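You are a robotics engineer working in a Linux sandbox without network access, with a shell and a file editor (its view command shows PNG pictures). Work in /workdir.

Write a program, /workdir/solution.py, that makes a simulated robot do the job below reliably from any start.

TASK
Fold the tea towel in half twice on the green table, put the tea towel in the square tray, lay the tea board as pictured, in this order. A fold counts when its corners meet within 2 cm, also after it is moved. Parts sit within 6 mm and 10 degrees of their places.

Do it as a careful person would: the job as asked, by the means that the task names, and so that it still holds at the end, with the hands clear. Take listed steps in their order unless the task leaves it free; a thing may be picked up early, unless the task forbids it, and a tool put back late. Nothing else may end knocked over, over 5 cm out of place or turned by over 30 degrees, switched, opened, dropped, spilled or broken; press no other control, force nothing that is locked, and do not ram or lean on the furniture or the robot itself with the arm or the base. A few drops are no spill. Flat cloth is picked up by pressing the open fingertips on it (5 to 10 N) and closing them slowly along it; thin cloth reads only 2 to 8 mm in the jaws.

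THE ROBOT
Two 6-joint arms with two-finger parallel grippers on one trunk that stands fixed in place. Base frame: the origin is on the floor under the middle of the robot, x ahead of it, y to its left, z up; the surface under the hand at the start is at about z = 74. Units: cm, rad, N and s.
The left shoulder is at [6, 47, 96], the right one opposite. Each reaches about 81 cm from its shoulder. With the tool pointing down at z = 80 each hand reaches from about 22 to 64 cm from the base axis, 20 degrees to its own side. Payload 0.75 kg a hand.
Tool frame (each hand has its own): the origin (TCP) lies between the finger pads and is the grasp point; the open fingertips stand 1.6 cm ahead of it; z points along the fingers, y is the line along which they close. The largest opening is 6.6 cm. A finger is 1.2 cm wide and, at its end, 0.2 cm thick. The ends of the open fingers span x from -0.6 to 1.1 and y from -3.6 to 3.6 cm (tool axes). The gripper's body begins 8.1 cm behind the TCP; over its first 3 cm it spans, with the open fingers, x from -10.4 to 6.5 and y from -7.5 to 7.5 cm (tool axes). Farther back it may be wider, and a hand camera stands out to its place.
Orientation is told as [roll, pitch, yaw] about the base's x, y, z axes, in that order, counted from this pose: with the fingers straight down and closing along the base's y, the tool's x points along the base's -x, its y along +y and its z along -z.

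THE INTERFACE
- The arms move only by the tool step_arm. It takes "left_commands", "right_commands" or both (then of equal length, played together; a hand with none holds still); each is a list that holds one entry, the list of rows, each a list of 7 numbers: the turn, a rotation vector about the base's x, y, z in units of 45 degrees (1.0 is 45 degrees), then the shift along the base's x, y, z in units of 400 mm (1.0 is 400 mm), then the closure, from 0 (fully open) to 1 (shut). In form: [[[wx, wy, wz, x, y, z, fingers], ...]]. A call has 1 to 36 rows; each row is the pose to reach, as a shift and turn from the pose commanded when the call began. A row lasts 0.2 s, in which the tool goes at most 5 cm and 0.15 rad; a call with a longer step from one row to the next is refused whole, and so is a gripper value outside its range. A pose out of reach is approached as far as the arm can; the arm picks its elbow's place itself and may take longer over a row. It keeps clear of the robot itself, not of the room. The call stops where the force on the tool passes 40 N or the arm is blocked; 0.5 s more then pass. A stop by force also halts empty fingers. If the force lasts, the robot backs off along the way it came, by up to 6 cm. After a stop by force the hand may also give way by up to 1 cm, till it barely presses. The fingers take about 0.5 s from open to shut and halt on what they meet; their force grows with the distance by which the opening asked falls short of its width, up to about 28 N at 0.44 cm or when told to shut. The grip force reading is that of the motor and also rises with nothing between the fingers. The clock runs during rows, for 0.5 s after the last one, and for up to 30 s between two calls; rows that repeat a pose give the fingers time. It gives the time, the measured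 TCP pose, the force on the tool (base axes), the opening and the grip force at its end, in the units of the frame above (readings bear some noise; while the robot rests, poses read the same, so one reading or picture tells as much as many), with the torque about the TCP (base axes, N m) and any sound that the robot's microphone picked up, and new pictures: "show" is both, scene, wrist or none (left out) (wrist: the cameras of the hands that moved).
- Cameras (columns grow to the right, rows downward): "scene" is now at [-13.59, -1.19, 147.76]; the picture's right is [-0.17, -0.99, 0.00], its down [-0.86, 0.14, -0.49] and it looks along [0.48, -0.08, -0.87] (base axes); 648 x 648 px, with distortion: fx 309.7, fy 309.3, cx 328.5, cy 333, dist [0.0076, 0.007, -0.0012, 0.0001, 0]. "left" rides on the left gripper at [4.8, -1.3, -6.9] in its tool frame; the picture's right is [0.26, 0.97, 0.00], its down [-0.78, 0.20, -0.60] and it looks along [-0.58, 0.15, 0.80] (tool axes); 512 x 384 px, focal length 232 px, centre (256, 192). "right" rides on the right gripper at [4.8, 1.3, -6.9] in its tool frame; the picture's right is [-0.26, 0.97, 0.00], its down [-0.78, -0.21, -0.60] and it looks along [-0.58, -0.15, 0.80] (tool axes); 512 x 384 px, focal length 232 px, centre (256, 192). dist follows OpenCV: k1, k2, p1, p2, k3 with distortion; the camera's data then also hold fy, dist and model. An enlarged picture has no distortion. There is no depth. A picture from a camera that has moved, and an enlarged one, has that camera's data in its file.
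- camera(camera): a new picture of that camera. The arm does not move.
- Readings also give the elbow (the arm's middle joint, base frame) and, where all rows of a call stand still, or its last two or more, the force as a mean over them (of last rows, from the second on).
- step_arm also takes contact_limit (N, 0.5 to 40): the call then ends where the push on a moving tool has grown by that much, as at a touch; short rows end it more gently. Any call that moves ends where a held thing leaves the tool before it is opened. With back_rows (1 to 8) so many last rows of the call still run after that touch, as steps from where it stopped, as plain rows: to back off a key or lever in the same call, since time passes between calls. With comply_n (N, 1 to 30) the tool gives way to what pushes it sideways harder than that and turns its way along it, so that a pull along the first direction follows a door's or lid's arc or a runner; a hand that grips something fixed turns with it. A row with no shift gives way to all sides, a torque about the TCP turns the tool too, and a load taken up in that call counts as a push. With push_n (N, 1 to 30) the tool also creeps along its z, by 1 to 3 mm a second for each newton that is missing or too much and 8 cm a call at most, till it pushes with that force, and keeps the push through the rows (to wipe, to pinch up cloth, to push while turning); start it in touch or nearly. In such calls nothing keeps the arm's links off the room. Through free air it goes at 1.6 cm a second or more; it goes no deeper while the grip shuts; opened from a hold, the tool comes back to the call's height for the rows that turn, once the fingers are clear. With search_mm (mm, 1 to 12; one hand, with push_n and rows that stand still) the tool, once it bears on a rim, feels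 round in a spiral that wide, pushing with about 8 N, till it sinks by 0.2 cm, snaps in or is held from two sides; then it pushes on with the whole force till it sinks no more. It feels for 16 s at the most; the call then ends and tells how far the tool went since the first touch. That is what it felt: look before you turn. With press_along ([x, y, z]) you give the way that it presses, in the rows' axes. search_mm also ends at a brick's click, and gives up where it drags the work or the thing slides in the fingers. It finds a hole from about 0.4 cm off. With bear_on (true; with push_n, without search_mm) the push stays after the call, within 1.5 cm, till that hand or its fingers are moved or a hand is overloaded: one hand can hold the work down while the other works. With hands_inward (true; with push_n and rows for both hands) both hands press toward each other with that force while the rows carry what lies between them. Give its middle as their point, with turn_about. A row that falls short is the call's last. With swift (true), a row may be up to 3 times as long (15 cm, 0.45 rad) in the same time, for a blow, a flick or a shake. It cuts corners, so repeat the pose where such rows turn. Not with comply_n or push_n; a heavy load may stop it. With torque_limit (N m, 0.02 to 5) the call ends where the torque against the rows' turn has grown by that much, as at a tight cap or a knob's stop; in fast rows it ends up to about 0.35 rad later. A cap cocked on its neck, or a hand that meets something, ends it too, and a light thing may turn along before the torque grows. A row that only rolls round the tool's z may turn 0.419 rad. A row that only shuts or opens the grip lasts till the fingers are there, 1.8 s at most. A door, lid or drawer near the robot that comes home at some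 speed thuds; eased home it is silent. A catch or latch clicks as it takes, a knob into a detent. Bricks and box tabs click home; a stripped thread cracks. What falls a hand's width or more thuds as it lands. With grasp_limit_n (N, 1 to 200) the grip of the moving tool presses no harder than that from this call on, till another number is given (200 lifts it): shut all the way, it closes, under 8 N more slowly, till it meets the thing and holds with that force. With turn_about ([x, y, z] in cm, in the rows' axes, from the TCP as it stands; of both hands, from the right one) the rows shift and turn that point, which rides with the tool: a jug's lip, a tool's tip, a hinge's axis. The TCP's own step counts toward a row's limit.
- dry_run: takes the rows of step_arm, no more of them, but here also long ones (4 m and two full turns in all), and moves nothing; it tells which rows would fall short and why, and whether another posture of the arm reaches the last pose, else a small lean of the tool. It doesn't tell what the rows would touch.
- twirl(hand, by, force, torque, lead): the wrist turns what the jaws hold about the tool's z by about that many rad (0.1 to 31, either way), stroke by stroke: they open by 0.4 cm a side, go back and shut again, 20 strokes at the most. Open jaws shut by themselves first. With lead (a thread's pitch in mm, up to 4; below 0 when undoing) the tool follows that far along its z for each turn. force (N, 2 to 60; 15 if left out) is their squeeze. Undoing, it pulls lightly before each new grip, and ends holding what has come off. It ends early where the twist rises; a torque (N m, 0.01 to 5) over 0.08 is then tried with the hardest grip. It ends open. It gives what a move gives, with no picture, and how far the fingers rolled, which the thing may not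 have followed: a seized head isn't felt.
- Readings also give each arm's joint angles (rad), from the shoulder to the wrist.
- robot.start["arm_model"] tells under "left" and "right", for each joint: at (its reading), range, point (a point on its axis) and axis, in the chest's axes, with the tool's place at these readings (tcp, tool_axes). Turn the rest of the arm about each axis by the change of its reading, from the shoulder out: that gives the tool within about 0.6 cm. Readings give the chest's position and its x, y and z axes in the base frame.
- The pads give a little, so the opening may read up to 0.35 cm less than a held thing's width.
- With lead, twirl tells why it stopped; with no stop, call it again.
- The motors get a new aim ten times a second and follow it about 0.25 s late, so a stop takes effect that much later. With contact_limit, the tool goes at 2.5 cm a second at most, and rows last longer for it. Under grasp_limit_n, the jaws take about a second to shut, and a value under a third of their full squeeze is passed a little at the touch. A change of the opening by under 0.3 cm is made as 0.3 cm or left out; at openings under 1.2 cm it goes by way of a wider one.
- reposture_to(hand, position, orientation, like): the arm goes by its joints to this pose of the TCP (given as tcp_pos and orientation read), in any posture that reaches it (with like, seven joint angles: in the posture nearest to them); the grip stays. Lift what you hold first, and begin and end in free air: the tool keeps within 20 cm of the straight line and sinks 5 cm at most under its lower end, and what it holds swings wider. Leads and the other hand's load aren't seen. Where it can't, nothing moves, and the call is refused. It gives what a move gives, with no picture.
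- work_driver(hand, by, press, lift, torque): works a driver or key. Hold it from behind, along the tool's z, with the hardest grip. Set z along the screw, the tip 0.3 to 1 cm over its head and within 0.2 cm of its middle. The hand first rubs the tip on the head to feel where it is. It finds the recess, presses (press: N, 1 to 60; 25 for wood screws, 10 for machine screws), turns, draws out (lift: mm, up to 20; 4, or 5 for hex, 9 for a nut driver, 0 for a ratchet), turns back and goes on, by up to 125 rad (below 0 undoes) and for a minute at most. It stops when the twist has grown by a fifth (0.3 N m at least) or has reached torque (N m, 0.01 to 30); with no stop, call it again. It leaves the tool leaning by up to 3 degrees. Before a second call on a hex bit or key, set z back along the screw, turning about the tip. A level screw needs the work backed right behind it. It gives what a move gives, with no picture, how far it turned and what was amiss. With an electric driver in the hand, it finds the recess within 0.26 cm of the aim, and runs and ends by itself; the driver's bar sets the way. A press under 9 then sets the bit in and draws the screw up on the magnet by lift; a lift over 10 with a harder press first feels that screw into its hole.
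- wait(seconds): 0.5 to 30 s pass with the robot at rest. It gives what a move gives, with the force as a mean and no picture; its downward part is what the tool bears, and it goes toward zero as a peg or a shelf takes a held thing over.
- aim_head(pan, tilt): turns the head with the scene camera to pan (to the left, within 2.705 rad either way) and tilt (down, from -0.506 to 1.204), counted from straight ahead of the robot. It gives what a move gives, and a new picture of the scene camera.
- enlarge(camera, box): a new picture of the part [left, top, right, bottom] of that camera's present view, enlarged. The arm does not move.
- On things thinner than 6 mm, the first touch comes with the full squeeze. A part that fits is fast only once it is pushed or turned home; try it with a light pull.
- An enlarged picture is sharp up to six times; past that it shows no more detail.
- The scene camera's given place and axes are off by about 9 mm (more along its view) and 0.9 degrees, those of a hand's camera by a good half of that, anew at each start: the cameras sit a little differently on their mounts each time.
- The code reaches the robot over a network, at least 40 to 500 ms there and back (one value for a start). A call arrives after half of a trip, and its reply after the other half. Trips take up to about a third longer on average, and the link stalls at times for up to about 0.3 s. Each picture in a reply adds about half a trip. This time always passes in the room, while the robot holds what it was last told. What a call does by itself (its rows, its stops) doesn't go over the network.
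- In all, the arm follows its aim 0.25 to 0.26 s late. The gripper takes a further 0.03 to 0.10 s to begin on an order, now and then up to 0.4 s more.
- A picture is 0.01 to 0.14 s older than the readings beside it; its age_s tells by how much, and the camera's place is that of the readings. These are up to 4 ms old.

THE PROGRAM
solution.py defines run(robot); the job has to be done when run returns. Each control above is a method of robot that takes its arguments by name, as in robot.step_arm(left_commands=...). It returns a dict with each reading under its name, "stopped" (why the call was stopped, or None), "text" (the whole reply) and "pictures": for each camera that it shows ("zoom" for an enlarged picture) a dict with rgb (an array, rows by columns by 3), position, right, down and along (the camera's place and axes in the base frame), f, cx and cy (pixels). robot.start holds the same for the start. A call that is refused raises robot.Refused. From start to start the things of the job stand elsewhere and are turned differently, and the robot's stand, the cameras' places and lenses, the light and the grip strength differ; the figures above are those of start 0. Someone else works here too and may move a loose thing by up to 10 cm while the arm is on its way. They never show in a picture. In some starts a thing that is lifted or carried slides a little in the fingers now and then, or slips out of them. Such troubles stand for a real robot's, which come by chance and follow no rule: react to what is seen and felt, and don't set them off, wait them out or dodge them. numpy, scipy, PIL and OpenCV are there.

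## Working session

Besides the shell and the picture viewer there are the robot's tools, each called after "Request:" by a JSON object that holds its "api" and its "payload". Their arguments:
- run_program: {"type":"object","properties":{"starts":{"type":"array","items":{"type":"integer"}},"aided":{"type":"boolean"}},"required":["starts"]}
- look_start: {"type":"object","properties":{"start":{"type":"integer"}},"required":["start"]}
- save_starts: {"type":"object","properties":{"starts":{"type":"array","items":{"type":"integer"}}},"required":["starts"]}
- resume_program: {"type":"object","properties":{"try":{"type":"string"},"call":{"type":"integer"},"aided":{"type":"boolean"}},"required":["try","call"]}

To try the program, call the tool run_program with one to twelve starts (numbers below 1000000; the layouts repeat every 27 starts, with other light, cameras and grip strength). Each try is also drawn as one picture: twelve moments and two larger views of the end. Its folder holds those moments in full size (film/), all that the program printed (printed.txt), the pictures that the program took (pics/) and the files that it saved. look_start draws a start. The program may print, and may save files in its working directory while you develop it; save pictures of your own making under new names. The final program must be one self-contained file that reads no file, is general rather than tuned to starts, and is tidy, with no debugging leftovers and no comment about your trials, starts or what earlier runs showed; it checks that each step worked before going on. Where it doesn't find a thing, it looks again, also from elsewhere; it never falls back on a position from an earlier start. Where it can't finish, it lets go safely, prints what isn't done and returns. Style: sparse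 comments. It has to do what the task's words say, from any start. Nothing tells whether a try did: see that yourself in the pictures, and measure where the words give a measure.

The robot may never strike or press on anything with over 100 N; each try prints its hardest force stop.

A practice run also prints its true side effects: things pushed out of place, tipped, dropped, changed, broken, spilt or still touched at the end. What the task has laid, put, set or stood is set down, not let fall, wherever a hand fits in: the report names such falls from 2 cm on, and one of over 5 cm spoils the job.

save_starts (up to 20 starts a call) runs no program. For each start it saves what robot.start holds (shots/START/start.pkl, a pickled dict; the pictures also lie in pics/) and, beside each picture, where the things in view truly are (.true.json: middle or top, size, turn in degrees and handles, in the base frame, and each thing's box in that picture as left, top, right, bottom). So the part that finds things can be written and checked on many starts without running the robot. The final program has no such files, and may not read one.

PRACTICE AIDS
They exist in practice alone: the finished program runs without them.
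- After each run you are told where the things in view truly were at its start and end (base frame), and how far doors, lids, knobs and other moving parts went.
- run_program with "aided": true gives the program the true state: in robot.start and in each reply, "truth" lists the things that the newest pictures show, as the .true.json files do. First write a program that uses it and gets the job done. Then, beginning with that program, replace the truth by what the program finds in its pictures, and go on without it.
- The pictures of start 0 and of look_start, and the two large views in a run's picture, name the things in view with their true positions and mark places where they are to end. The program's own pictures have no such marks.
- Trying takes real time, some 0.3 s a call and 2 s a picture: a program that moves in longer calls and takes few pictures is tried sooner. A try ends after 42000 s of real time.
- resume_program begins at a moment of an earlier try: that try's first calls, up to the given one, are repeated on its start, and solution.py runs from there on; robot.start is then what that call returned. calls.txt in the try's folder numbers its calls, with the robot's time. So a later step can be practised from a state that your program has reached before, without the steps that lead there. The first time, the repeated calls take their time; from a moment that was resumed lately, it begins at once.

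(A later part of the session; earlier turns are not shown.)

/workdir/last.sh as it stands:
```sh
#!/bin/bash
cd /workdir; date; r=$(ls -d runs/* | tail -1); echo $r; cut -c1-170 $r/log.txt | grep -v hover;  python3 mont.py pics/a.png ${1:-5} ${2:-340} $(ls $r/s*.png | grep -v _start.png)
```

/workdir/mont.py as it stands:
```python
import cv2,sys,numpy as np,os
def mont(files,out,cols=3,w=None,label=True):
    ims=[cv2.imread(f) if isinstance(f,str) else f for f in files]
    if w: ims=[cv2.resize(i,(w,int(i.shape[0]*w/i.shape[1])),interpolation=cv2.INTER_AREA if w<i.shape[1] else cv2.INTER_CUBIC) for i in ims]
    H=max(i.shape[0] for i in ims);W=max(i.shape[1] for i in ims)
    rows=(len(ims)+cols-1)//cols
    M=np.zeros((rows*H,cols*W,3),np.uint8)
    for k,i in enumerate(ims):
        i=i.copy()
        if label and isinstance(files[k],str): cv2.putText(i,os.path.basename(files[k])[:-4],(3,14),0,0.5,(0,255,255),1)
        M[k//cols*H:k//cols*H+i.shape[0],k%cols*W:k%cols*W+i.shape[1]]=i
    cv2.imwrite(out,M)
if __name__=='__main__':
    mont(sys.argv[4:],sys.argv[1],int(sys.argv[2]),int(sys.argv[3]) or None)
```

Request:
{"api": "resume_program", "payload": {"try": "018_start12", "call": 92, "aided": true}}

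```text
start 12: the program ran to its end; ended at 197 s after 30 calls; force stops 0; side effects: none; picture: runs/021_start12/film.png
truly, at the start (base frame, cm): tea towel middle [51.9, -4.1, 75.9], its own corners [[40.7, 2.4, 74.1], [49.9, -7.0, 74.1], [60.7, -13.7, 74.1], [59.0, 7.4, 74.1]], 41% lying open; green table top [58.8, 20.0, 74.0], turned 90.0 degrees; basket top [60.7, 28.7, 74.5], turned -91.0 degrees; bamboo tea board middle [45.1, -38.1, 75.1], turned -93.0 degrees; cup stand middle [30.6, 36.6, 74.6], turned -101.0 degrees; celadon cup middle [43.6, 34.9, 76.0], turned -97.0 degrees; cup stand middle [42.5, 22.1, 74.6], turned 40.0 degrees; celadon cup middle [44.8, 10.2, 76.0], turned -109.0 degrees; cup stand middle [30.8, 19.5, 74.6], turned -65.0 degrees; celadon cup middle [34.9, 2.5, 76.0], turned -146.0 degrees; small clay pot middle [77.4, -43.5, 76.8], turned -147.0 degrees; steel infuser middle [60.8, -20.6, 75.8], turned 132.0 degrees; clay lid middle [47.4, -21.7, 75.5], turned -87.0 degrees; square tray middle [60.7, 28.7, 75.5], turned -91.0 degrees; thumb nut middle [35.8, 43.0, 74.5], turned -90.0 degrees; thumb nut middle [30.8, 43.0, 74.5], turned -90.0 degrees
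truly, at the end (base frame, cm): tea towel middle [57.1, 18.7, 75.7], its own corners [[55.8, 8.5, 74.2], [50.4, 26.8, 77.2], [50.4, 24.2, 77.1], [55.1, 4.6, 74.9]], 33% lying open; basket top [60.7, 28.7, 74.5], turned -91.0 degrees; bamboo tea board middle [45.1, -38.1, 75.1], turned -93.0 degrees; cup stand middle [30.6, 36.6, 74.6], turned -101.0 degrees; celadon cup middle [43.6, 34.9, 76.0], turned -97.0 degrees; cup stand middle [42.5, 22.1, 74.6], turned 40.0 degrees; celadon cup middle [29.2, 29.1, 76.0], turned -110.0 degrees; cup stand middle [30.8, 19.5, 74.6], turned -65.0 degrees; celadon cup middle [35.6, 26.2, 76.0], turned -125.0 degrees; small clay pot middle [77.4, -43.5, 76.8], turned -147.0 degrees; steel infuser middle [60.8, -20.6, 75.8], turned 132.0 degrees; clay lid middle [47.4, -21.7, 75.5], turned -87.0 degrees; thumb nut middle [30.8, 43.0, 74.5], turned -90.0 degrees; thumb nut middle [30.8, 48.0, 74.5], turned -90.0 degrees; thumb nut middle [35.8, 43.0, 74.5], turned -90.0 degrees; thumb nut middle [35.8, 48.0, 74.5], turned -90.0 degrees
```

```bash
/workdir/last.sh 5 340
```

```text
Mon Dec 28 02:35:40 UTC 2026
runs/021_start12
#93 t=154.6 rt=2 SNAP start [[31.7, 12.7, 74.8], [31.4, -15.0, 74.8], [31.1, -15.4, 74.8], [30.0, 12.1, 74.7]] open 0.51 top 75.5 jaws [6.61, 6.61]
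SLOT 1 02:32:25
   #97 push right [ 0.02 -0.01  0.22] tilt 2.5 [-1.0, -3.5, 20.6] 3.92 t 161.5 rt 18
   #98 shut right [0.55 2.1  0.26] tilt 2.8 [-4.9, -8.5, 12.4] 0.79 t 163.2 rt 30
#100 t=165.8 rt=48 SNAP half2 [[31.5, 12.6, 74.8], [32.9, -4.8, 84.6], [32.8, -5.0, 84.4], [30.0, 12.1, 74.7]] open 0.31 top 85.9 jaws [6.61, 0.63]
#102 t=168.7 rt=64 SNAP over2 [[31.5, 12.6, 74.8], [30.9, 3.6, 77.5], [32.0, 2.7, 76.6], [30.0, 12.1, 74.6]] open 0.27 top 78.3 jaws [6.61, 0.65]
#104 t=169.7 rt=71 SNAP open2 [[31.5, 12.6, 74.8], [30.2, 4.9, 78.1], [31.5, 2.4, 76.2], [30.0, 12.1, 74.7]] open 0.27 top 78.3 jaws [6.61, 2.02]
#107 t=175.1 rt=85 SNAP fold2 [[31.5, 12.6, 74.8], [30.7, 3.5, 77.0], [31.5, 2.0, 75.3], [30.0, 12.1, 74.7]] open 0.27 top 77.1 jaws [6.61, 6.59]
STATE fold2 call 108 t 176.3
   #112 push left [ 0.13 -0.16  0.27] tilt -3.5 [0.5, -1.4, 16.2] 5.06 t 183.1 rt 99
   #113 shut left [ 0.56 -2.61  0.17] tilt -3.6 [-6.8, 11.6, 9.6] 0.85 t 184.8 rt 114
#114 t=184.8 rt=116 SNAP grip4 [[34.7, 9.7, 75.7], [31.6, 1.2, 75.8], [31.7, 0.7, 75.1], [31.8, 10.6, 75.0]] open 0.24 top 77.4 jaws [0.85, 6.59]
#116 t=187.5 rt=131 SNAP up4 [[34.3, 7.4, 74.2], [32.9, -2.1, 89.2], [31.8, -1.8, 87.9], [31.4, 10.4, 75.0]] open 0.19 top 93.8 jaws [0.83, 6.59]
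#118 t=191.1 rt=148 SNAP in [[55.5, 9.2, 74.2], [53.6, 17.1, 89.9], [52.1, 17.2, 88.4], [55.0, 5.1, 74.5]] open 0.18 top 95.0 jaws [0.83, 6.59]
#122 t=196.5 rt=164 SNAP tray [[55.6, 8.7, 74.2], [50.2, 27.0, 77.2], [50.2, 24.4, 77.1], [54.9, 4.8, 74.9]] open 0.33 top 78.8 jaws [6.57, 6.59]
```

View /workdir/pics/b.png

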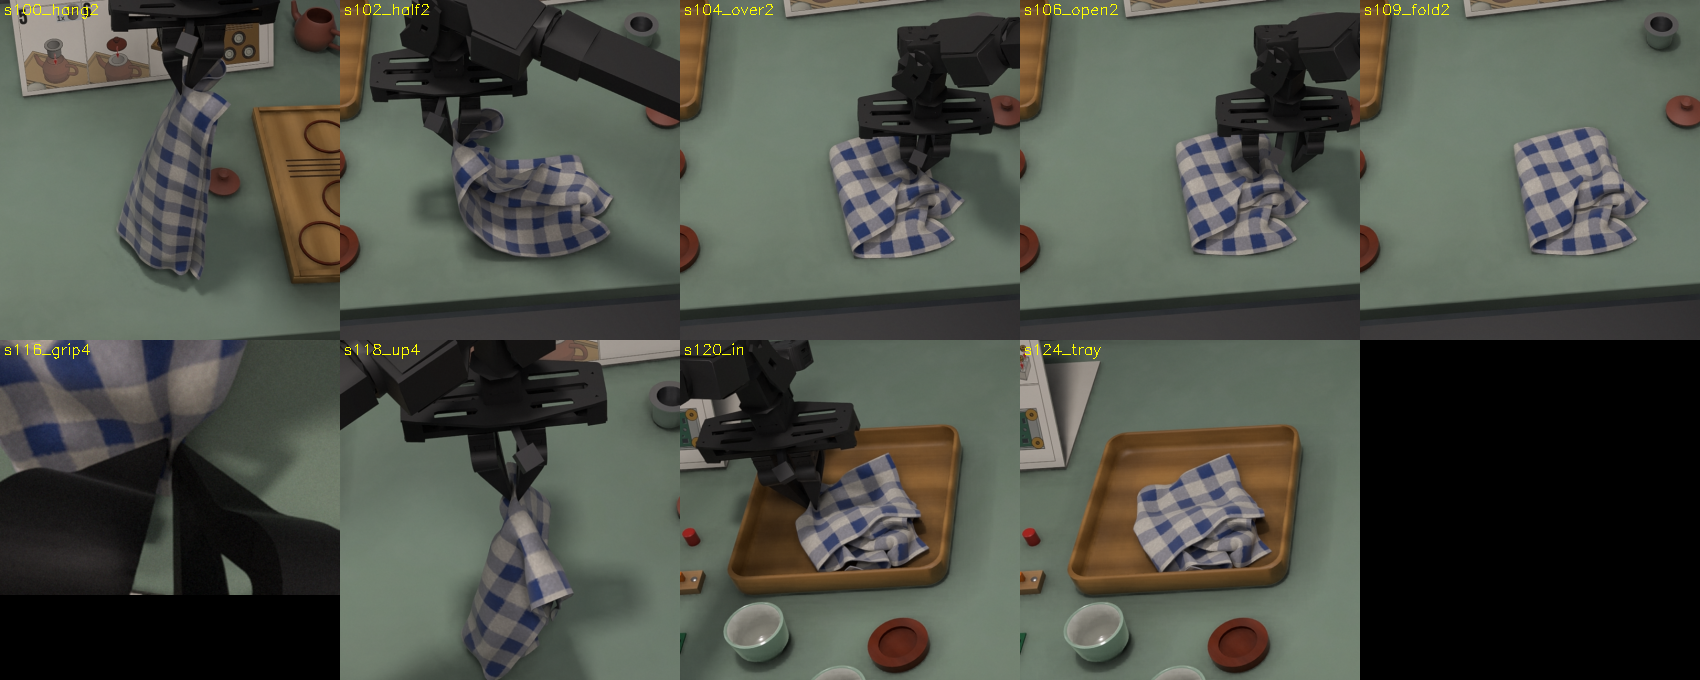

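View /workdir/pics/a.png

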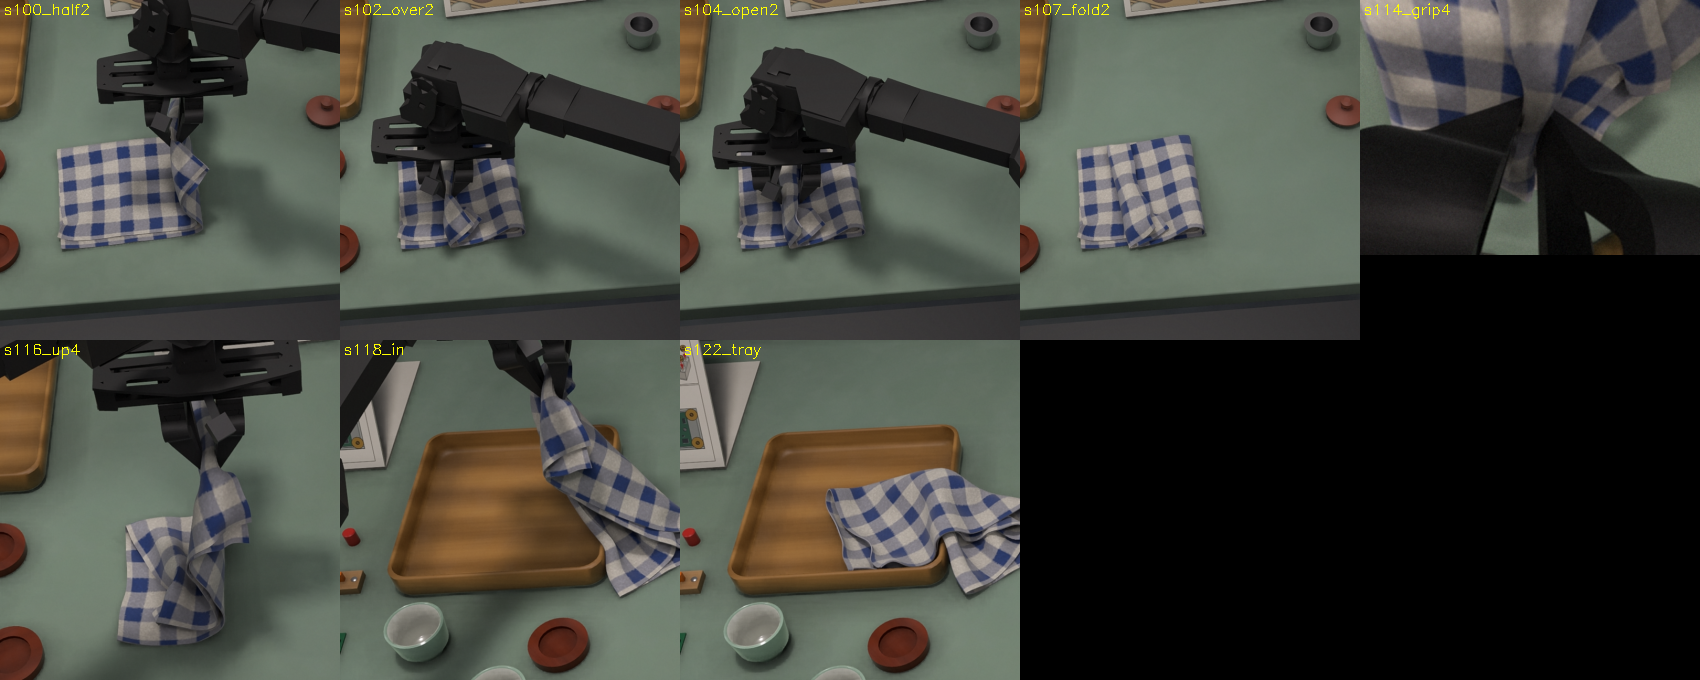

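```bash
cd /workdir; ls; ls runs | tail -20; wc -l src/*.py exp/*.py
```

```text
L.py
build.sh
calfit.py
calmod.py
calmod2.py
calplan.py
calrep.py
col.py
data
det.py
exp
fake.py
fr.py
fz.py
kin.py
kinfit.py
last.sh
mont.py
obs.pkl
pics
plans.py
potp.py
prof.py
runs
sc.py
shots
show_truth.py
sight.pkl
slots
solution.py
src
start0
t.py
vis.py
010_start4
011_start0
011_start10
011_start4
012_start10
013_start0
013_start10
013_start19
013_start4
014_start0
014_start12
014_start14
014_start22
015_start12
016_start12
017_start12
018_start12
019_start12
020_start12
021_start12
  459 src/a_core.py
  195 src/b_board.py
  129 src/c_things.py
  160 src/d_scene.py
  131 src/e_porter.py
  263 src/f_hands.py
  102 exp/dev.py
   15 exp/e1.py
    4 exp/e10.py
    6 exp/e11.py
   22 exp/e2.py
   10 exp/e3.py
   25 exp/e4.py
    6 exp/e5.py
   24 exp/e6.py
   22 exp/e7.py
   16 exp/e8.py
   17 exp/e9.py
   67 exp/lib0.py
   86 exp/tl.py
 1759 total
```

```bash
cd /workdir; cat src/a_core.py
```

```text
"""Fold the tea towel twice, put it in the tray, then lay the tea board. Units: cm, rad, N."""
from dataclasses import dataclass
from functools import cache, cached_property

import cv2
import numpy as np
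from scipy import ndimage
from scipy.optimize import least_squares
from scipy.sparse import coo_matrix
from scipy.sparse.csgraph import dijkstra
from scipy.spatial.transform import Rotation

TABLE = 74.0
HANDS = ("left", "right")
SHOULDER = {"left": np.array([6.0, 47.0, 96.0]), "right": np.array([6.0, -47.0, 96.0])}
UPPER_ARM, FOREARM, HAND_LENGTH = 30.585, 30.0, 20.0
TIP = 1.6
JAW = 6.6
UP = np.array([0.0, 0.0, 1.0])
FINGERS_DOWN = np.diag([-1.0, 1.0, -1.0])
FLANGE = np.array([[0.0, 0.0, 1.0], [0.0, 1.0, 0.0], [-1.0, 0.0, 0.0]])
WORK_AREA = (16.0, -70.0), (90.0, 56.0)
PARK = {"left": np.array([30.0, 45.0, 104.0]), "right": np.array([26.0, -52.0, 104.0])}


class Trouble(Exception):
    """A step did not work out."""


# ---------------------------------------------------------------- geometry

def norm(v):
    return np.linalg.norm(v, axis=-1)


def unit(v):
    return v / np.maximum(norm(v), 1e-9)[..., None]


def wrap(angle):
    return (angle + np.pi) % (2 * np.pi) - np.pi


def heading(angle):
    return np.stack([np.cos(angle), np.sin(angle)], -1)


def angle_of(v):
    return np.arctan2(v[..., 1], v[..., 0])


def at(xy, z):
    xy = np.asarray(xy, float)[..., :2]
    return np.concatenate([xy, np.broadcast_to(z, xy.shape[:-1])[..., None]], -1)


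def turn(vector):
    return cv2.Rodrigues(np.array(vector, float))[0]


def turn_vector(matrix):
    return Rotation.from_matrix(matrix).as_rotvec()


def rx(a):
    return turn([a, 0, 0])


def ry(a):
    return turn([0, a, 0])


def rz(a):
    return turn([0, 0, a])


def tool(yaw, lean=0.0, toward=0.0):
    """Tool axes: turned by yaw about the vertical, then the fingers leant toward a heading."""
    return turn([lean * np.sin(toward), -lean * np.cos(toward), 0]) @ rz(yaw) @ FINGERS_DOWN


def bearing(hand, point):
    return angle_of(np.asarray(point)[:2] - SHOULDER[hand][:2])


def lean_and_yaw(hand, position, axes):
    """Split tool axes into a lean vector and a yaw on the branch that the wrist can roll to."""
    side = np.cross(-UP, axes[:, 2])
    lean = unit(side) * np.arctan2(norm(side), -axes[2, 2])
    yaw = angle_of((turn(-lean) @ axes @ FINGERS_DOWN)[:, 0])
    waist = bearing(hand, position - HAND_LENGTH * axes[:, 2])
    return np.append(lean[:2], waist + wrap(yaw - waist))


def forward(hand, q):
    waist = rz(q[0])
    forearm = waist @ ry(q[1] + q[2] - np.pi / 2)
    wrist = SHOULDER[hand] + UPPER_ARM * (waist @ ry(q[1]))[:, 2] + FOREARM * forearm[:, 0]
    axes = forearm @ rx(q[3]) @ ry(q[4]) @ rx(q[5]) @ FLANGE
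    return wrist + HAND_LENGTH * axes[:, 2], axes


def inverse(hand, position, axes):
    wrist = position - HAND_LENGTH * axes[:, 2] - SHOULDER[hand]
    waist = angle_of(wrist)
    cosine = (wrist @ wrist - UPPER_ARM ** 2 - FOREARM ** 2) / (2 * UPPER_ARM * FOREARM)
    elbow = np.arccos(np.clip(cosine, -1, 1))
    shoulder = (np.arctan2(norm(wrist[:2]), wrist[2])
                - np.arctan2(FOREARM * np.sin(elbow), UPPER_ARM + FOREARM * np.cos(elbow)))
    m = (rz(waist) @ ry(shoulder + elbow - np.pi / 2)).T @ axes @ FLANGE.T
    return np.array([waist, shoulder, elbow, np.arctan2(m[1, 0], -m[2, 0]),
                     np.arccos(np.clip(m[0, 0], -1, 1)), np.arctan2(m[0, 1], m[0, 2])])


# An arm's errors: six encoder offsets, turn and shift of its camera, shift and tilt of its base, the shoulder's sag.
ARM_SPREAD = np.r_[0.012, 0.008, 0.008, 0.04, 0.03, 0.05, [0.007] * 3, [0.4] * 3, 0.45, 0.25, 0.12, 0.003, 0.003, 0.001]
ARM_USUAL = np.r_[np.zeros(17), 0.0015]


def joint_errors(q, errors):
    moment = np.sin(q[1]) + 0.7 * np.sin(q[1] + q[2]) + 0.2 * np.sin(q[1] + q[2] + q[4])
    return errors[:6] + [0, errors[17] * moment, 0, 0, 0, 0]


def true_pose(hand, position, axes, errors):
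    q = inverse(hand, position, axes)
    position, axes = forward(hand, q + joint_errors(q, errors))
    tilt = turn([errors[15], errors[16], 0])
    return SHOULDER[hand] + errors[12:15] + tilt @ (position - SHOULDER[hand]), tilt @ axes


def nominal_pose(hand, position, axes, errors):
    tilt = turn([errors[15], errors[16], 0]).T
    q = inverse(hand, SHOULDER[hand] + tilt @ (position - SHOULDER[hand] - errors[12:15]), tilt @ axes)
    return forward(hand, q - joint_errors(q, errors))


def friction(q):
    """How far each joint trails its aim while it slides."""
    return np.array([0.0027, 0.0128 + 0.0116 * abs(np.sin(q[1])), 0.008, 0.0015, 0.004, 0.0026])


def sag(q):
    return np.array([0.0, 0.03 * np.sin(q[1]), 0.0, 0.0, 0.0, 0.0])


def within_limits(aims):
    """Split the steps of all hands where one is too long for a row."""
    split = {hand: rows[:1] for hand, rows in aims.items()}
    for k in range(len(next(iter(aims.values()))) - 1):
        steps = {hand: (rows[k + 1][0] - rows[k][0], turn_vector(rows[k + 1][1] @ rows[k][1].T))
                 for hand, rows in aims.items()}
        count = 1 + int(max(max(norm(shift) / 4.9, norm(spin) / 0.147) for shift, spin in steps.values()))
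        for hand, (shift, spin) in steps.items():
            position, axes, _ = aims[hand][k]
            split[hand] += [(position + part * shift, turn(part * spin) @ axes, aims[hand][k + 1][2])
                            for part in np.arange(1, count + 1) / count]
    return split


def strain(hand, position, axes):
    """How near a pose is to the arm's limits: 0 is easy, above 1 is out of reach."""
    q = inverse(hand, position, axes)
    stretch = norm(position - HAND_LENGTH * axes[:, 2] - SHOULDER[hand])
    return max(0.0, (stretch - 55) / 4.3, (21 - stretch) / 4, (q[1] - 1.25) / 0.14, (abs(q[3]) - 1.0) / 0.6,
               (q[4] - 1.8) / 0.27, (0.45 - q[4]) / 0.25, (abs(q[5]) - 2.2) / 0.6)


def lean_to_reach(hand, point, stretch=58.0):
    """The least outward lean that brings the TCP to a point."""
    toward = bearing(hand, point)
    for lean in np.arange(0, 1.3, 0.02):
        if norm(point - HAND_LENGTH * tool(0, lean, toward)[:, 2] - SHOULDER[hand]) < stretch:
            break
    return lean


def reaching(hand, point, yaw):
    return tool(yaw, lean_to_reach(hand, point), bearing(hand, point))


# ---------------------------------------------------------------- pictures

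class View:
    """A picture with its pinhole camera; axes holds right, down and along as columns."""

    def __init__(self, rgb, f, centre, position, axes, green=None):
        self.rgb, self.f, self.centre = rgb, f, np.asarray(centre, float)
        self.position, self.axes, self.green = position, axes, green

    @classmethod
    def of(cls, picture):
        u, _, v = np.linalg.svd(np.stack([picture[k] for k in ("right", "down", "along")], 1))
        return cls(picture["rgb"], picture["f"], [picture["cx"] - 0.5, picture["cy"] - 0.5],
                   np.array(picture["position"], float), u @ v)

    def placed(self, position, axes, green=None):
        return View(self.rgb, self.f, self.centre, position, axes, green)

    def table_colour(self):
        colours = Grid(*WORK_AREA, 0.5).rectify(self, self.rgb, TABLE).reshape(-1, 3).astype(np.float32)
        red, green, blue = colours.T
        return np.median(colours[(2 * green > 1.06 * (red + blue)) & (green > 0.95 * red) & (green > 40)], 0) + 2

    @cached_property
    def levels(self):
        """Log colours, with the green table at zero."""
        return np.log((cv2.GaussianBlur(self.rgb.astype(np.float32), (0, 0), 1.0) + 2) / self.green)

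    @cached_property
    def tones(self):
        light = self.levels[..., 1]
        red, blue = self.levels[..., 0] - light, self.levels[..., 2] - light
        grey = (red > 0.06) & (red < 0.3) & (blue > -0.08) & (blue < 0.3)
        clay = (red > 0.4) & (red + blue > 0.33)
        cloth = (red + blue > 0.12) & (red < 0.26) & (blue > 0.0)
        masks = {"green": np.hypot(red, blue) < 0.085, "clay": clay, "dark clay": clay & (light < -1.45),
                 "wood": (blue < -0.25) & (np.abs(red + blue) < 0.2), "white": grey & (light > -0.45),
                 "steel": grey | ((light < -1.2) & (red < 0.4) & (blue > -0.1)), "cloth": cloth,
                 "blue": cloth & (blue > 0.125), "navy": cloth & (blue > 0.33), "lit": light > -0.4,
                 "seen": self.rgb.max(-1) > 0}
        return {name: mask.astype(np.float32) for name, mask in masks.items()}

    def project(self, points):
        local = (points - self.position) @ self.axes
        return self.centre + self.f * local[..., :2] / np.maximum(local[..., 2:], 0.1)

    def ray(self, pixels):
        return at((np.asarray(pixels) - self.centre) / self.f, 1.0) @ self.axes.T

    def on_plane(self, pixels, z):
        rays = self.ray(pixels)
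        return self.position + rays * ((z - self.position[2]) / np.minimum(rays[..., 2:], -1e-3))

    def pixels_per_cm(self, points):
        return self.f / np.maximum((points - self.position) @ self.axes[:, 2], 0.1)

    def inside(self, pixels, margin=1):
        return np.all((pixels >= margin) & (pixels < np.array(self.rgb.shape[1::-1]) - 1 - margin), -1)


def sample(image, pixels):
    pixels = np.asarray(pixels, np.float32)
    return cv2.remap(image, pixels[..., 0], pixels[..., 1], cv2.INTER_LINEAR)


def disc(radius):
    size = 2 * int(round(radius)) + 1
    return cv2.getStructuringElement(cv2.MORPH_ELLIPSE, (size, size))


def grown(mask, radius):
    return cv2.dilate(np.uint8(mask), disc(radius)) > 0


def shrunk(mask, radius):
    return cv2.erode(np.uint8(mask), disc(radius)) > 0


class Grid:
    """A patch of a level plane as an array: rows along x, columns along y."""

    def __init__(self, low, high, step):
        self.low, self.step = np.asarray(low, float), step
        axes = [np.arange(a, b, step) for a, b in zip(low, high)]
        self.xy = np.stack(np.meshgrid(*axes, indexing="ij"), -1)
        self.shape = self.xy.shape[:2]

    def rectify(self, view, image, z):
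        return sample(image, view.project(at(self.xy, z)))

    def read(self, image, xy):
        index = (np.asarray(xy)[..., :2] - self.low) / self.step
        flat = ndimage.map_coordinates(image, index.reshape(-1, 2).T, order=1)
        return flat.reshape(index.shape[:-1])

    def index(self, xy):
        index = np.round((np.asarray(xy)[..., :2] - self.low) / self.step).astype(int)
        return tuple(np.moveaxis(np.clip(index, 0, np.array(self.shape) - 1), -1, 0))

    def distance_to(self, mask):
        return cv2.distanceTransform(np.uint8(~mask), cv2.DIST_L2, cv2.DIST_MASK_PRECISE).clip(0, 1e3) * self.step

    def outline(self, mask):
        return self.low + self.step * cv2.convexHull(np.argwhere(mask).astype(np.int32))[:, 0]

    def peak(self, image):
        return self.xy[np.unravel_index(np.argmax(image), self.shape)]

    def ring_mean(self, image, inner, outer):
        n = int(outer / self.step) + 1
        radius = np.hypot(*np.mgrid[-n:n + 1, -n:n + 1]) * self.step
        kernel = ((radius >= inner) & (radius <= outer)).astype(np.float32)
        return cv2.filter2D(image.astype(np.float32), -1, kernel / kernel.sum(), borderType=cv2.BORDER_CONSTANT)


# ---------------------------------------------------------------- the robot

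class Rig:
    """The robot in true coordinates: readings and commands pass through the calibration."""

    def __init__(self, robot):
        self.robot, self.reading = robot, robot.start
        self.errors = {hand: ARM_USUAL for hand in HANDS}
        self.head_errors = np.zeros(6)
        self.closure = {hand: 0.0 for hand in HANDS}
        self.aim = {hand: self.joints(hand) - sag(self.joints(hand)) for hand in HANDS}
        self.lens = {name: View.of(picture) for name, picture in robot.start["pictures"].items()}
        self.green = {name: view.table_colour() for name, view in self.lens.items()}
        self.mount = {}
        for hand in HANDS:
            position, axes = self.read_pose(hand)
            self.mount[hand] = (axes.T @ (self.lens[hand].position - position), axes.T @ self.lens[hand].axes)

    def read_pose(self, hand):
        axes = Rotation.from_euler("xyz", self.reading[hand + "_orientation"]).as_matrix() @ FINGERS_DOWN
        return np.array(self.reading[hand + "_tcp_pos"]), axes

    def pose(self, hand):
        return true_pose(hand, *self.read_pose(hand), self.errors[hand])

    def position(self, hand):
        return self.pose(hand)[0]

    def axes(self, hand):
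        return self.pose(hand)[1]

    def opening(self, hand):
        return self.reading[hand + "_opening"]

    def true_camera(self, camera, view, errors=None):
        """Where a camera really is, given the place that came with its picture."""
        if camera == "scene":
            errors = self.head_errors if errors is None else errors
            return view.position + errors[3:], turn(errors[:3]) @ view.axes
        errors = self.errors[camera] if errors is None else errors
        offset, turned = self.mount[camera]
        axes = view.axes @ turned.T
        position, axes = true_pose(camera, view.position - axes @ offset, axes, errors)
        return position + axes @ (offset + errors[9:12]), axes @ turned @ turn(errors[6:9])

    def calibrated(self, camera, view):
        return view.placed(*self.true_camera(camera, view), self.green[camera])

    def camera_now(self, camera):
        lens = self.lens[camera]
        if camera != "scene":
            position, axes = self.read_pose(camera)
            lens = lens.placed(position + axes @ self.mount[camera][0], axes @ self.mount[camera][1])
        return self.calibrated(camera, lens)

    def aim_head(self, pan, tilt):
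        self.reading = self.robot.aim_head(pan=pan, tilt=tilt)
        self.lens["scene"] = View.of(self.reading["pictures"]["scene"])

    def raw_look(self, camera, points, margin=0.0):
        """A picture enlarged on some points, with a margin in cm round them."""
        lens = self.camera_now(camera)
        size = np.array(lens.rgb.shape[1::-1])
        points = np.reshape(points, (-1, 3))
        pixels, pad = lens.project(points), margin * lens.pixels_per_cm(points)[:, None]
        low, high = (pixels - pad).min(0), (pixels + pad).max(0)
        box = size * np.clip(np.max((high - low) / size), 1 / 6, 1)
        if box[0] > 0.9 * size[0] and camera != "scene":
            return View.of(self.robot.camera(camera=camera)["pictures"][camera])
        corner = np.clip((low + high - box) / 2, 0, size - box)
        reply = self.robot.enlarge(camera=camera, box=[int(v) for v in (*corner, *(corner + box))])
        return View.of(reply["pictures"]["zoom"])

    def look(self, camera, points, margin=0.0):
        return self.calibrated(camera, self.raw_look(camera, points, margin))

    def raw_panorama(self):
        """The whole work area as one sharp picture of the scene camera."""
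        tiles = [self.raw_look("scene", at([[21, y + 19], [21, y - 19], [96, y]], TABLE), 2) for y in (-44, -6, 32)]
        f = max(tile.f for tile in tiles)
        lows = [-tile.centre * f / tile.f for tile in tiles]
        highs = [low + np.array(tile.rgb.shape[1::-1]) * f / tile.f for low, tile in zip(lows, tiles)]
        origin = np.min(lows, 0)
        size = tuple((np.max(highs, 0) - origin).astype(int).tolist())
        canvas = np.zeros((size[1], size[0], 3), np.uint8)
        for tile, low in zip(tiles, lows):
            affine = np.c_[np.eye(2) * f / tile.f, low - origin]
            covered = cv2.warpAffine(np.full(tile.rgb.shape[:2], 255, np.uint8), affine, size) == 255
            canvas[covered] = cv2.warpAffine(tile.rgb, affine, size)[covered]
        return View(canvas, f, -origin, tiles[0].position, tiles[0].axes)

    def joints(self, hand):
        return inverse(hand, *self.read_pose(hand))

    def play(self, tracks, **options):
        """Run rows of true (position, axes, closure) for one or both hands; tells why it stopped."""
        before = {hand: self.joints(hand) for hand in tracks}
        aims, ends = {}, {}
        for hand, rows in tracks.items():
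            q = before[hand]
            slack = np.clip(q - sag(q) - self.aim[hand], -friction(q), friction(q))
            aims[hand] = [(*forward(hand, q - slack - sag(q)), self.closure[hand])]
            for position, axes, closure in rows:
                last, q = q, inverse(hand, *nominal_pose(hand, position, axes, self.errors[hand]))
                slack = np.clip(slack - 8 * wrap(q - last), -friction(q), friction(q))
                aims[hand].append((*forward(hand, q - slack - sag(q)), closure))
            ends[hand] = q, slack
        stopped = self.send(within_limits(aims), options)
        for hand in tracks:
            q, (end, slack) = self.joints(hand), ends[hand]
            slid = (np.abs(q - before[hand]) > 0.004) & (np.abs(slack) >= friction(end)) | ("push_n" in options)
            self.aim[hand] = q - sag(q) - np.clip(slack + ~slid * (q - end), -friction(q), friction(q))
        return stopped

    def send(self, aims, options):
        for first in range(0, len(next(iter(aims.values()))) - 1, 36):
            commands = {}
            for hand, rows in aims.items():
                (position, axes, _), *rows = rows[first:first + 37]
                commands[hand + "_commands"] = [[
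                    [*(turn_vector(a @ axes.T) / (np.pi / 4)).tolist(), *((p - position) / 40).tolist(),
                     float(np.clip(closure, 0, 1))] for p, a, closure in rows]]
                self.closure[hand] = rows[-1][2]
            self.reading = self.robot.step_arm(**commands, **options)
            if self.reading["stopped"]:
                return self.reading["stopped"]
        return None

    def move(self, goals, speed=4.2, spin=0.125, rows=1, **options):
        """Go through waypoints (position, axes, opening) in straight lines; None keeps a value."""
        state = {}
        for hand in goals:
            position, axes = self.pose(hand)
            state[hand] = np.r_[position, lean_and_yaw(hand, position, axes), self.closure[hand]]
        tracks = {hand: [] for hand in goals}
        for waypoints in zip(*goals.values()):
            ends = {}
            for hand, (position, axes, opening) in zip(goals, waypoints):
                end = ends[hand] = state[hand].copy()
                if position is not None:
                    end[:3] = position
                if axes is not None:
                    end[3:6] = lean_and_yaw(hand, end[:3], axes)
                if opening is not None:
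                    end[6] = 1 - opening / JAW
            count = int(np.ceil(max(rows, *(max(norm((ends[h] - state[h])[:3]) / speed,
                                                norm((ends[h] - state[h])[3:6]) / spin) for h in goals))))
            for hand in goals:
                for s in np.linspace(state[hand], ends[hand], count + 1)[1:]:
                    tracks[hand].append((s[:3], turn([s[3], s[4], 0]) @ tool(s[5]), s[6]))
            state = ends
        return self.play(tracks, **options)

    def go(self, hand, position=None, axes=None, opening=None, **options):
        return self.move({hand: [(position, axes, opening)]}, **options)

    def park(self, hands=HANDS):
        goals = {}
        for hand in hands:
            position = self.position(hand)
            raised = at(position, max(position[2], 92))
            goals[hand] = [(raised, None, None), (PARK[hand], tool(bearing(hand, PARK[hand])), JAW)]
        self.move(goals)
```

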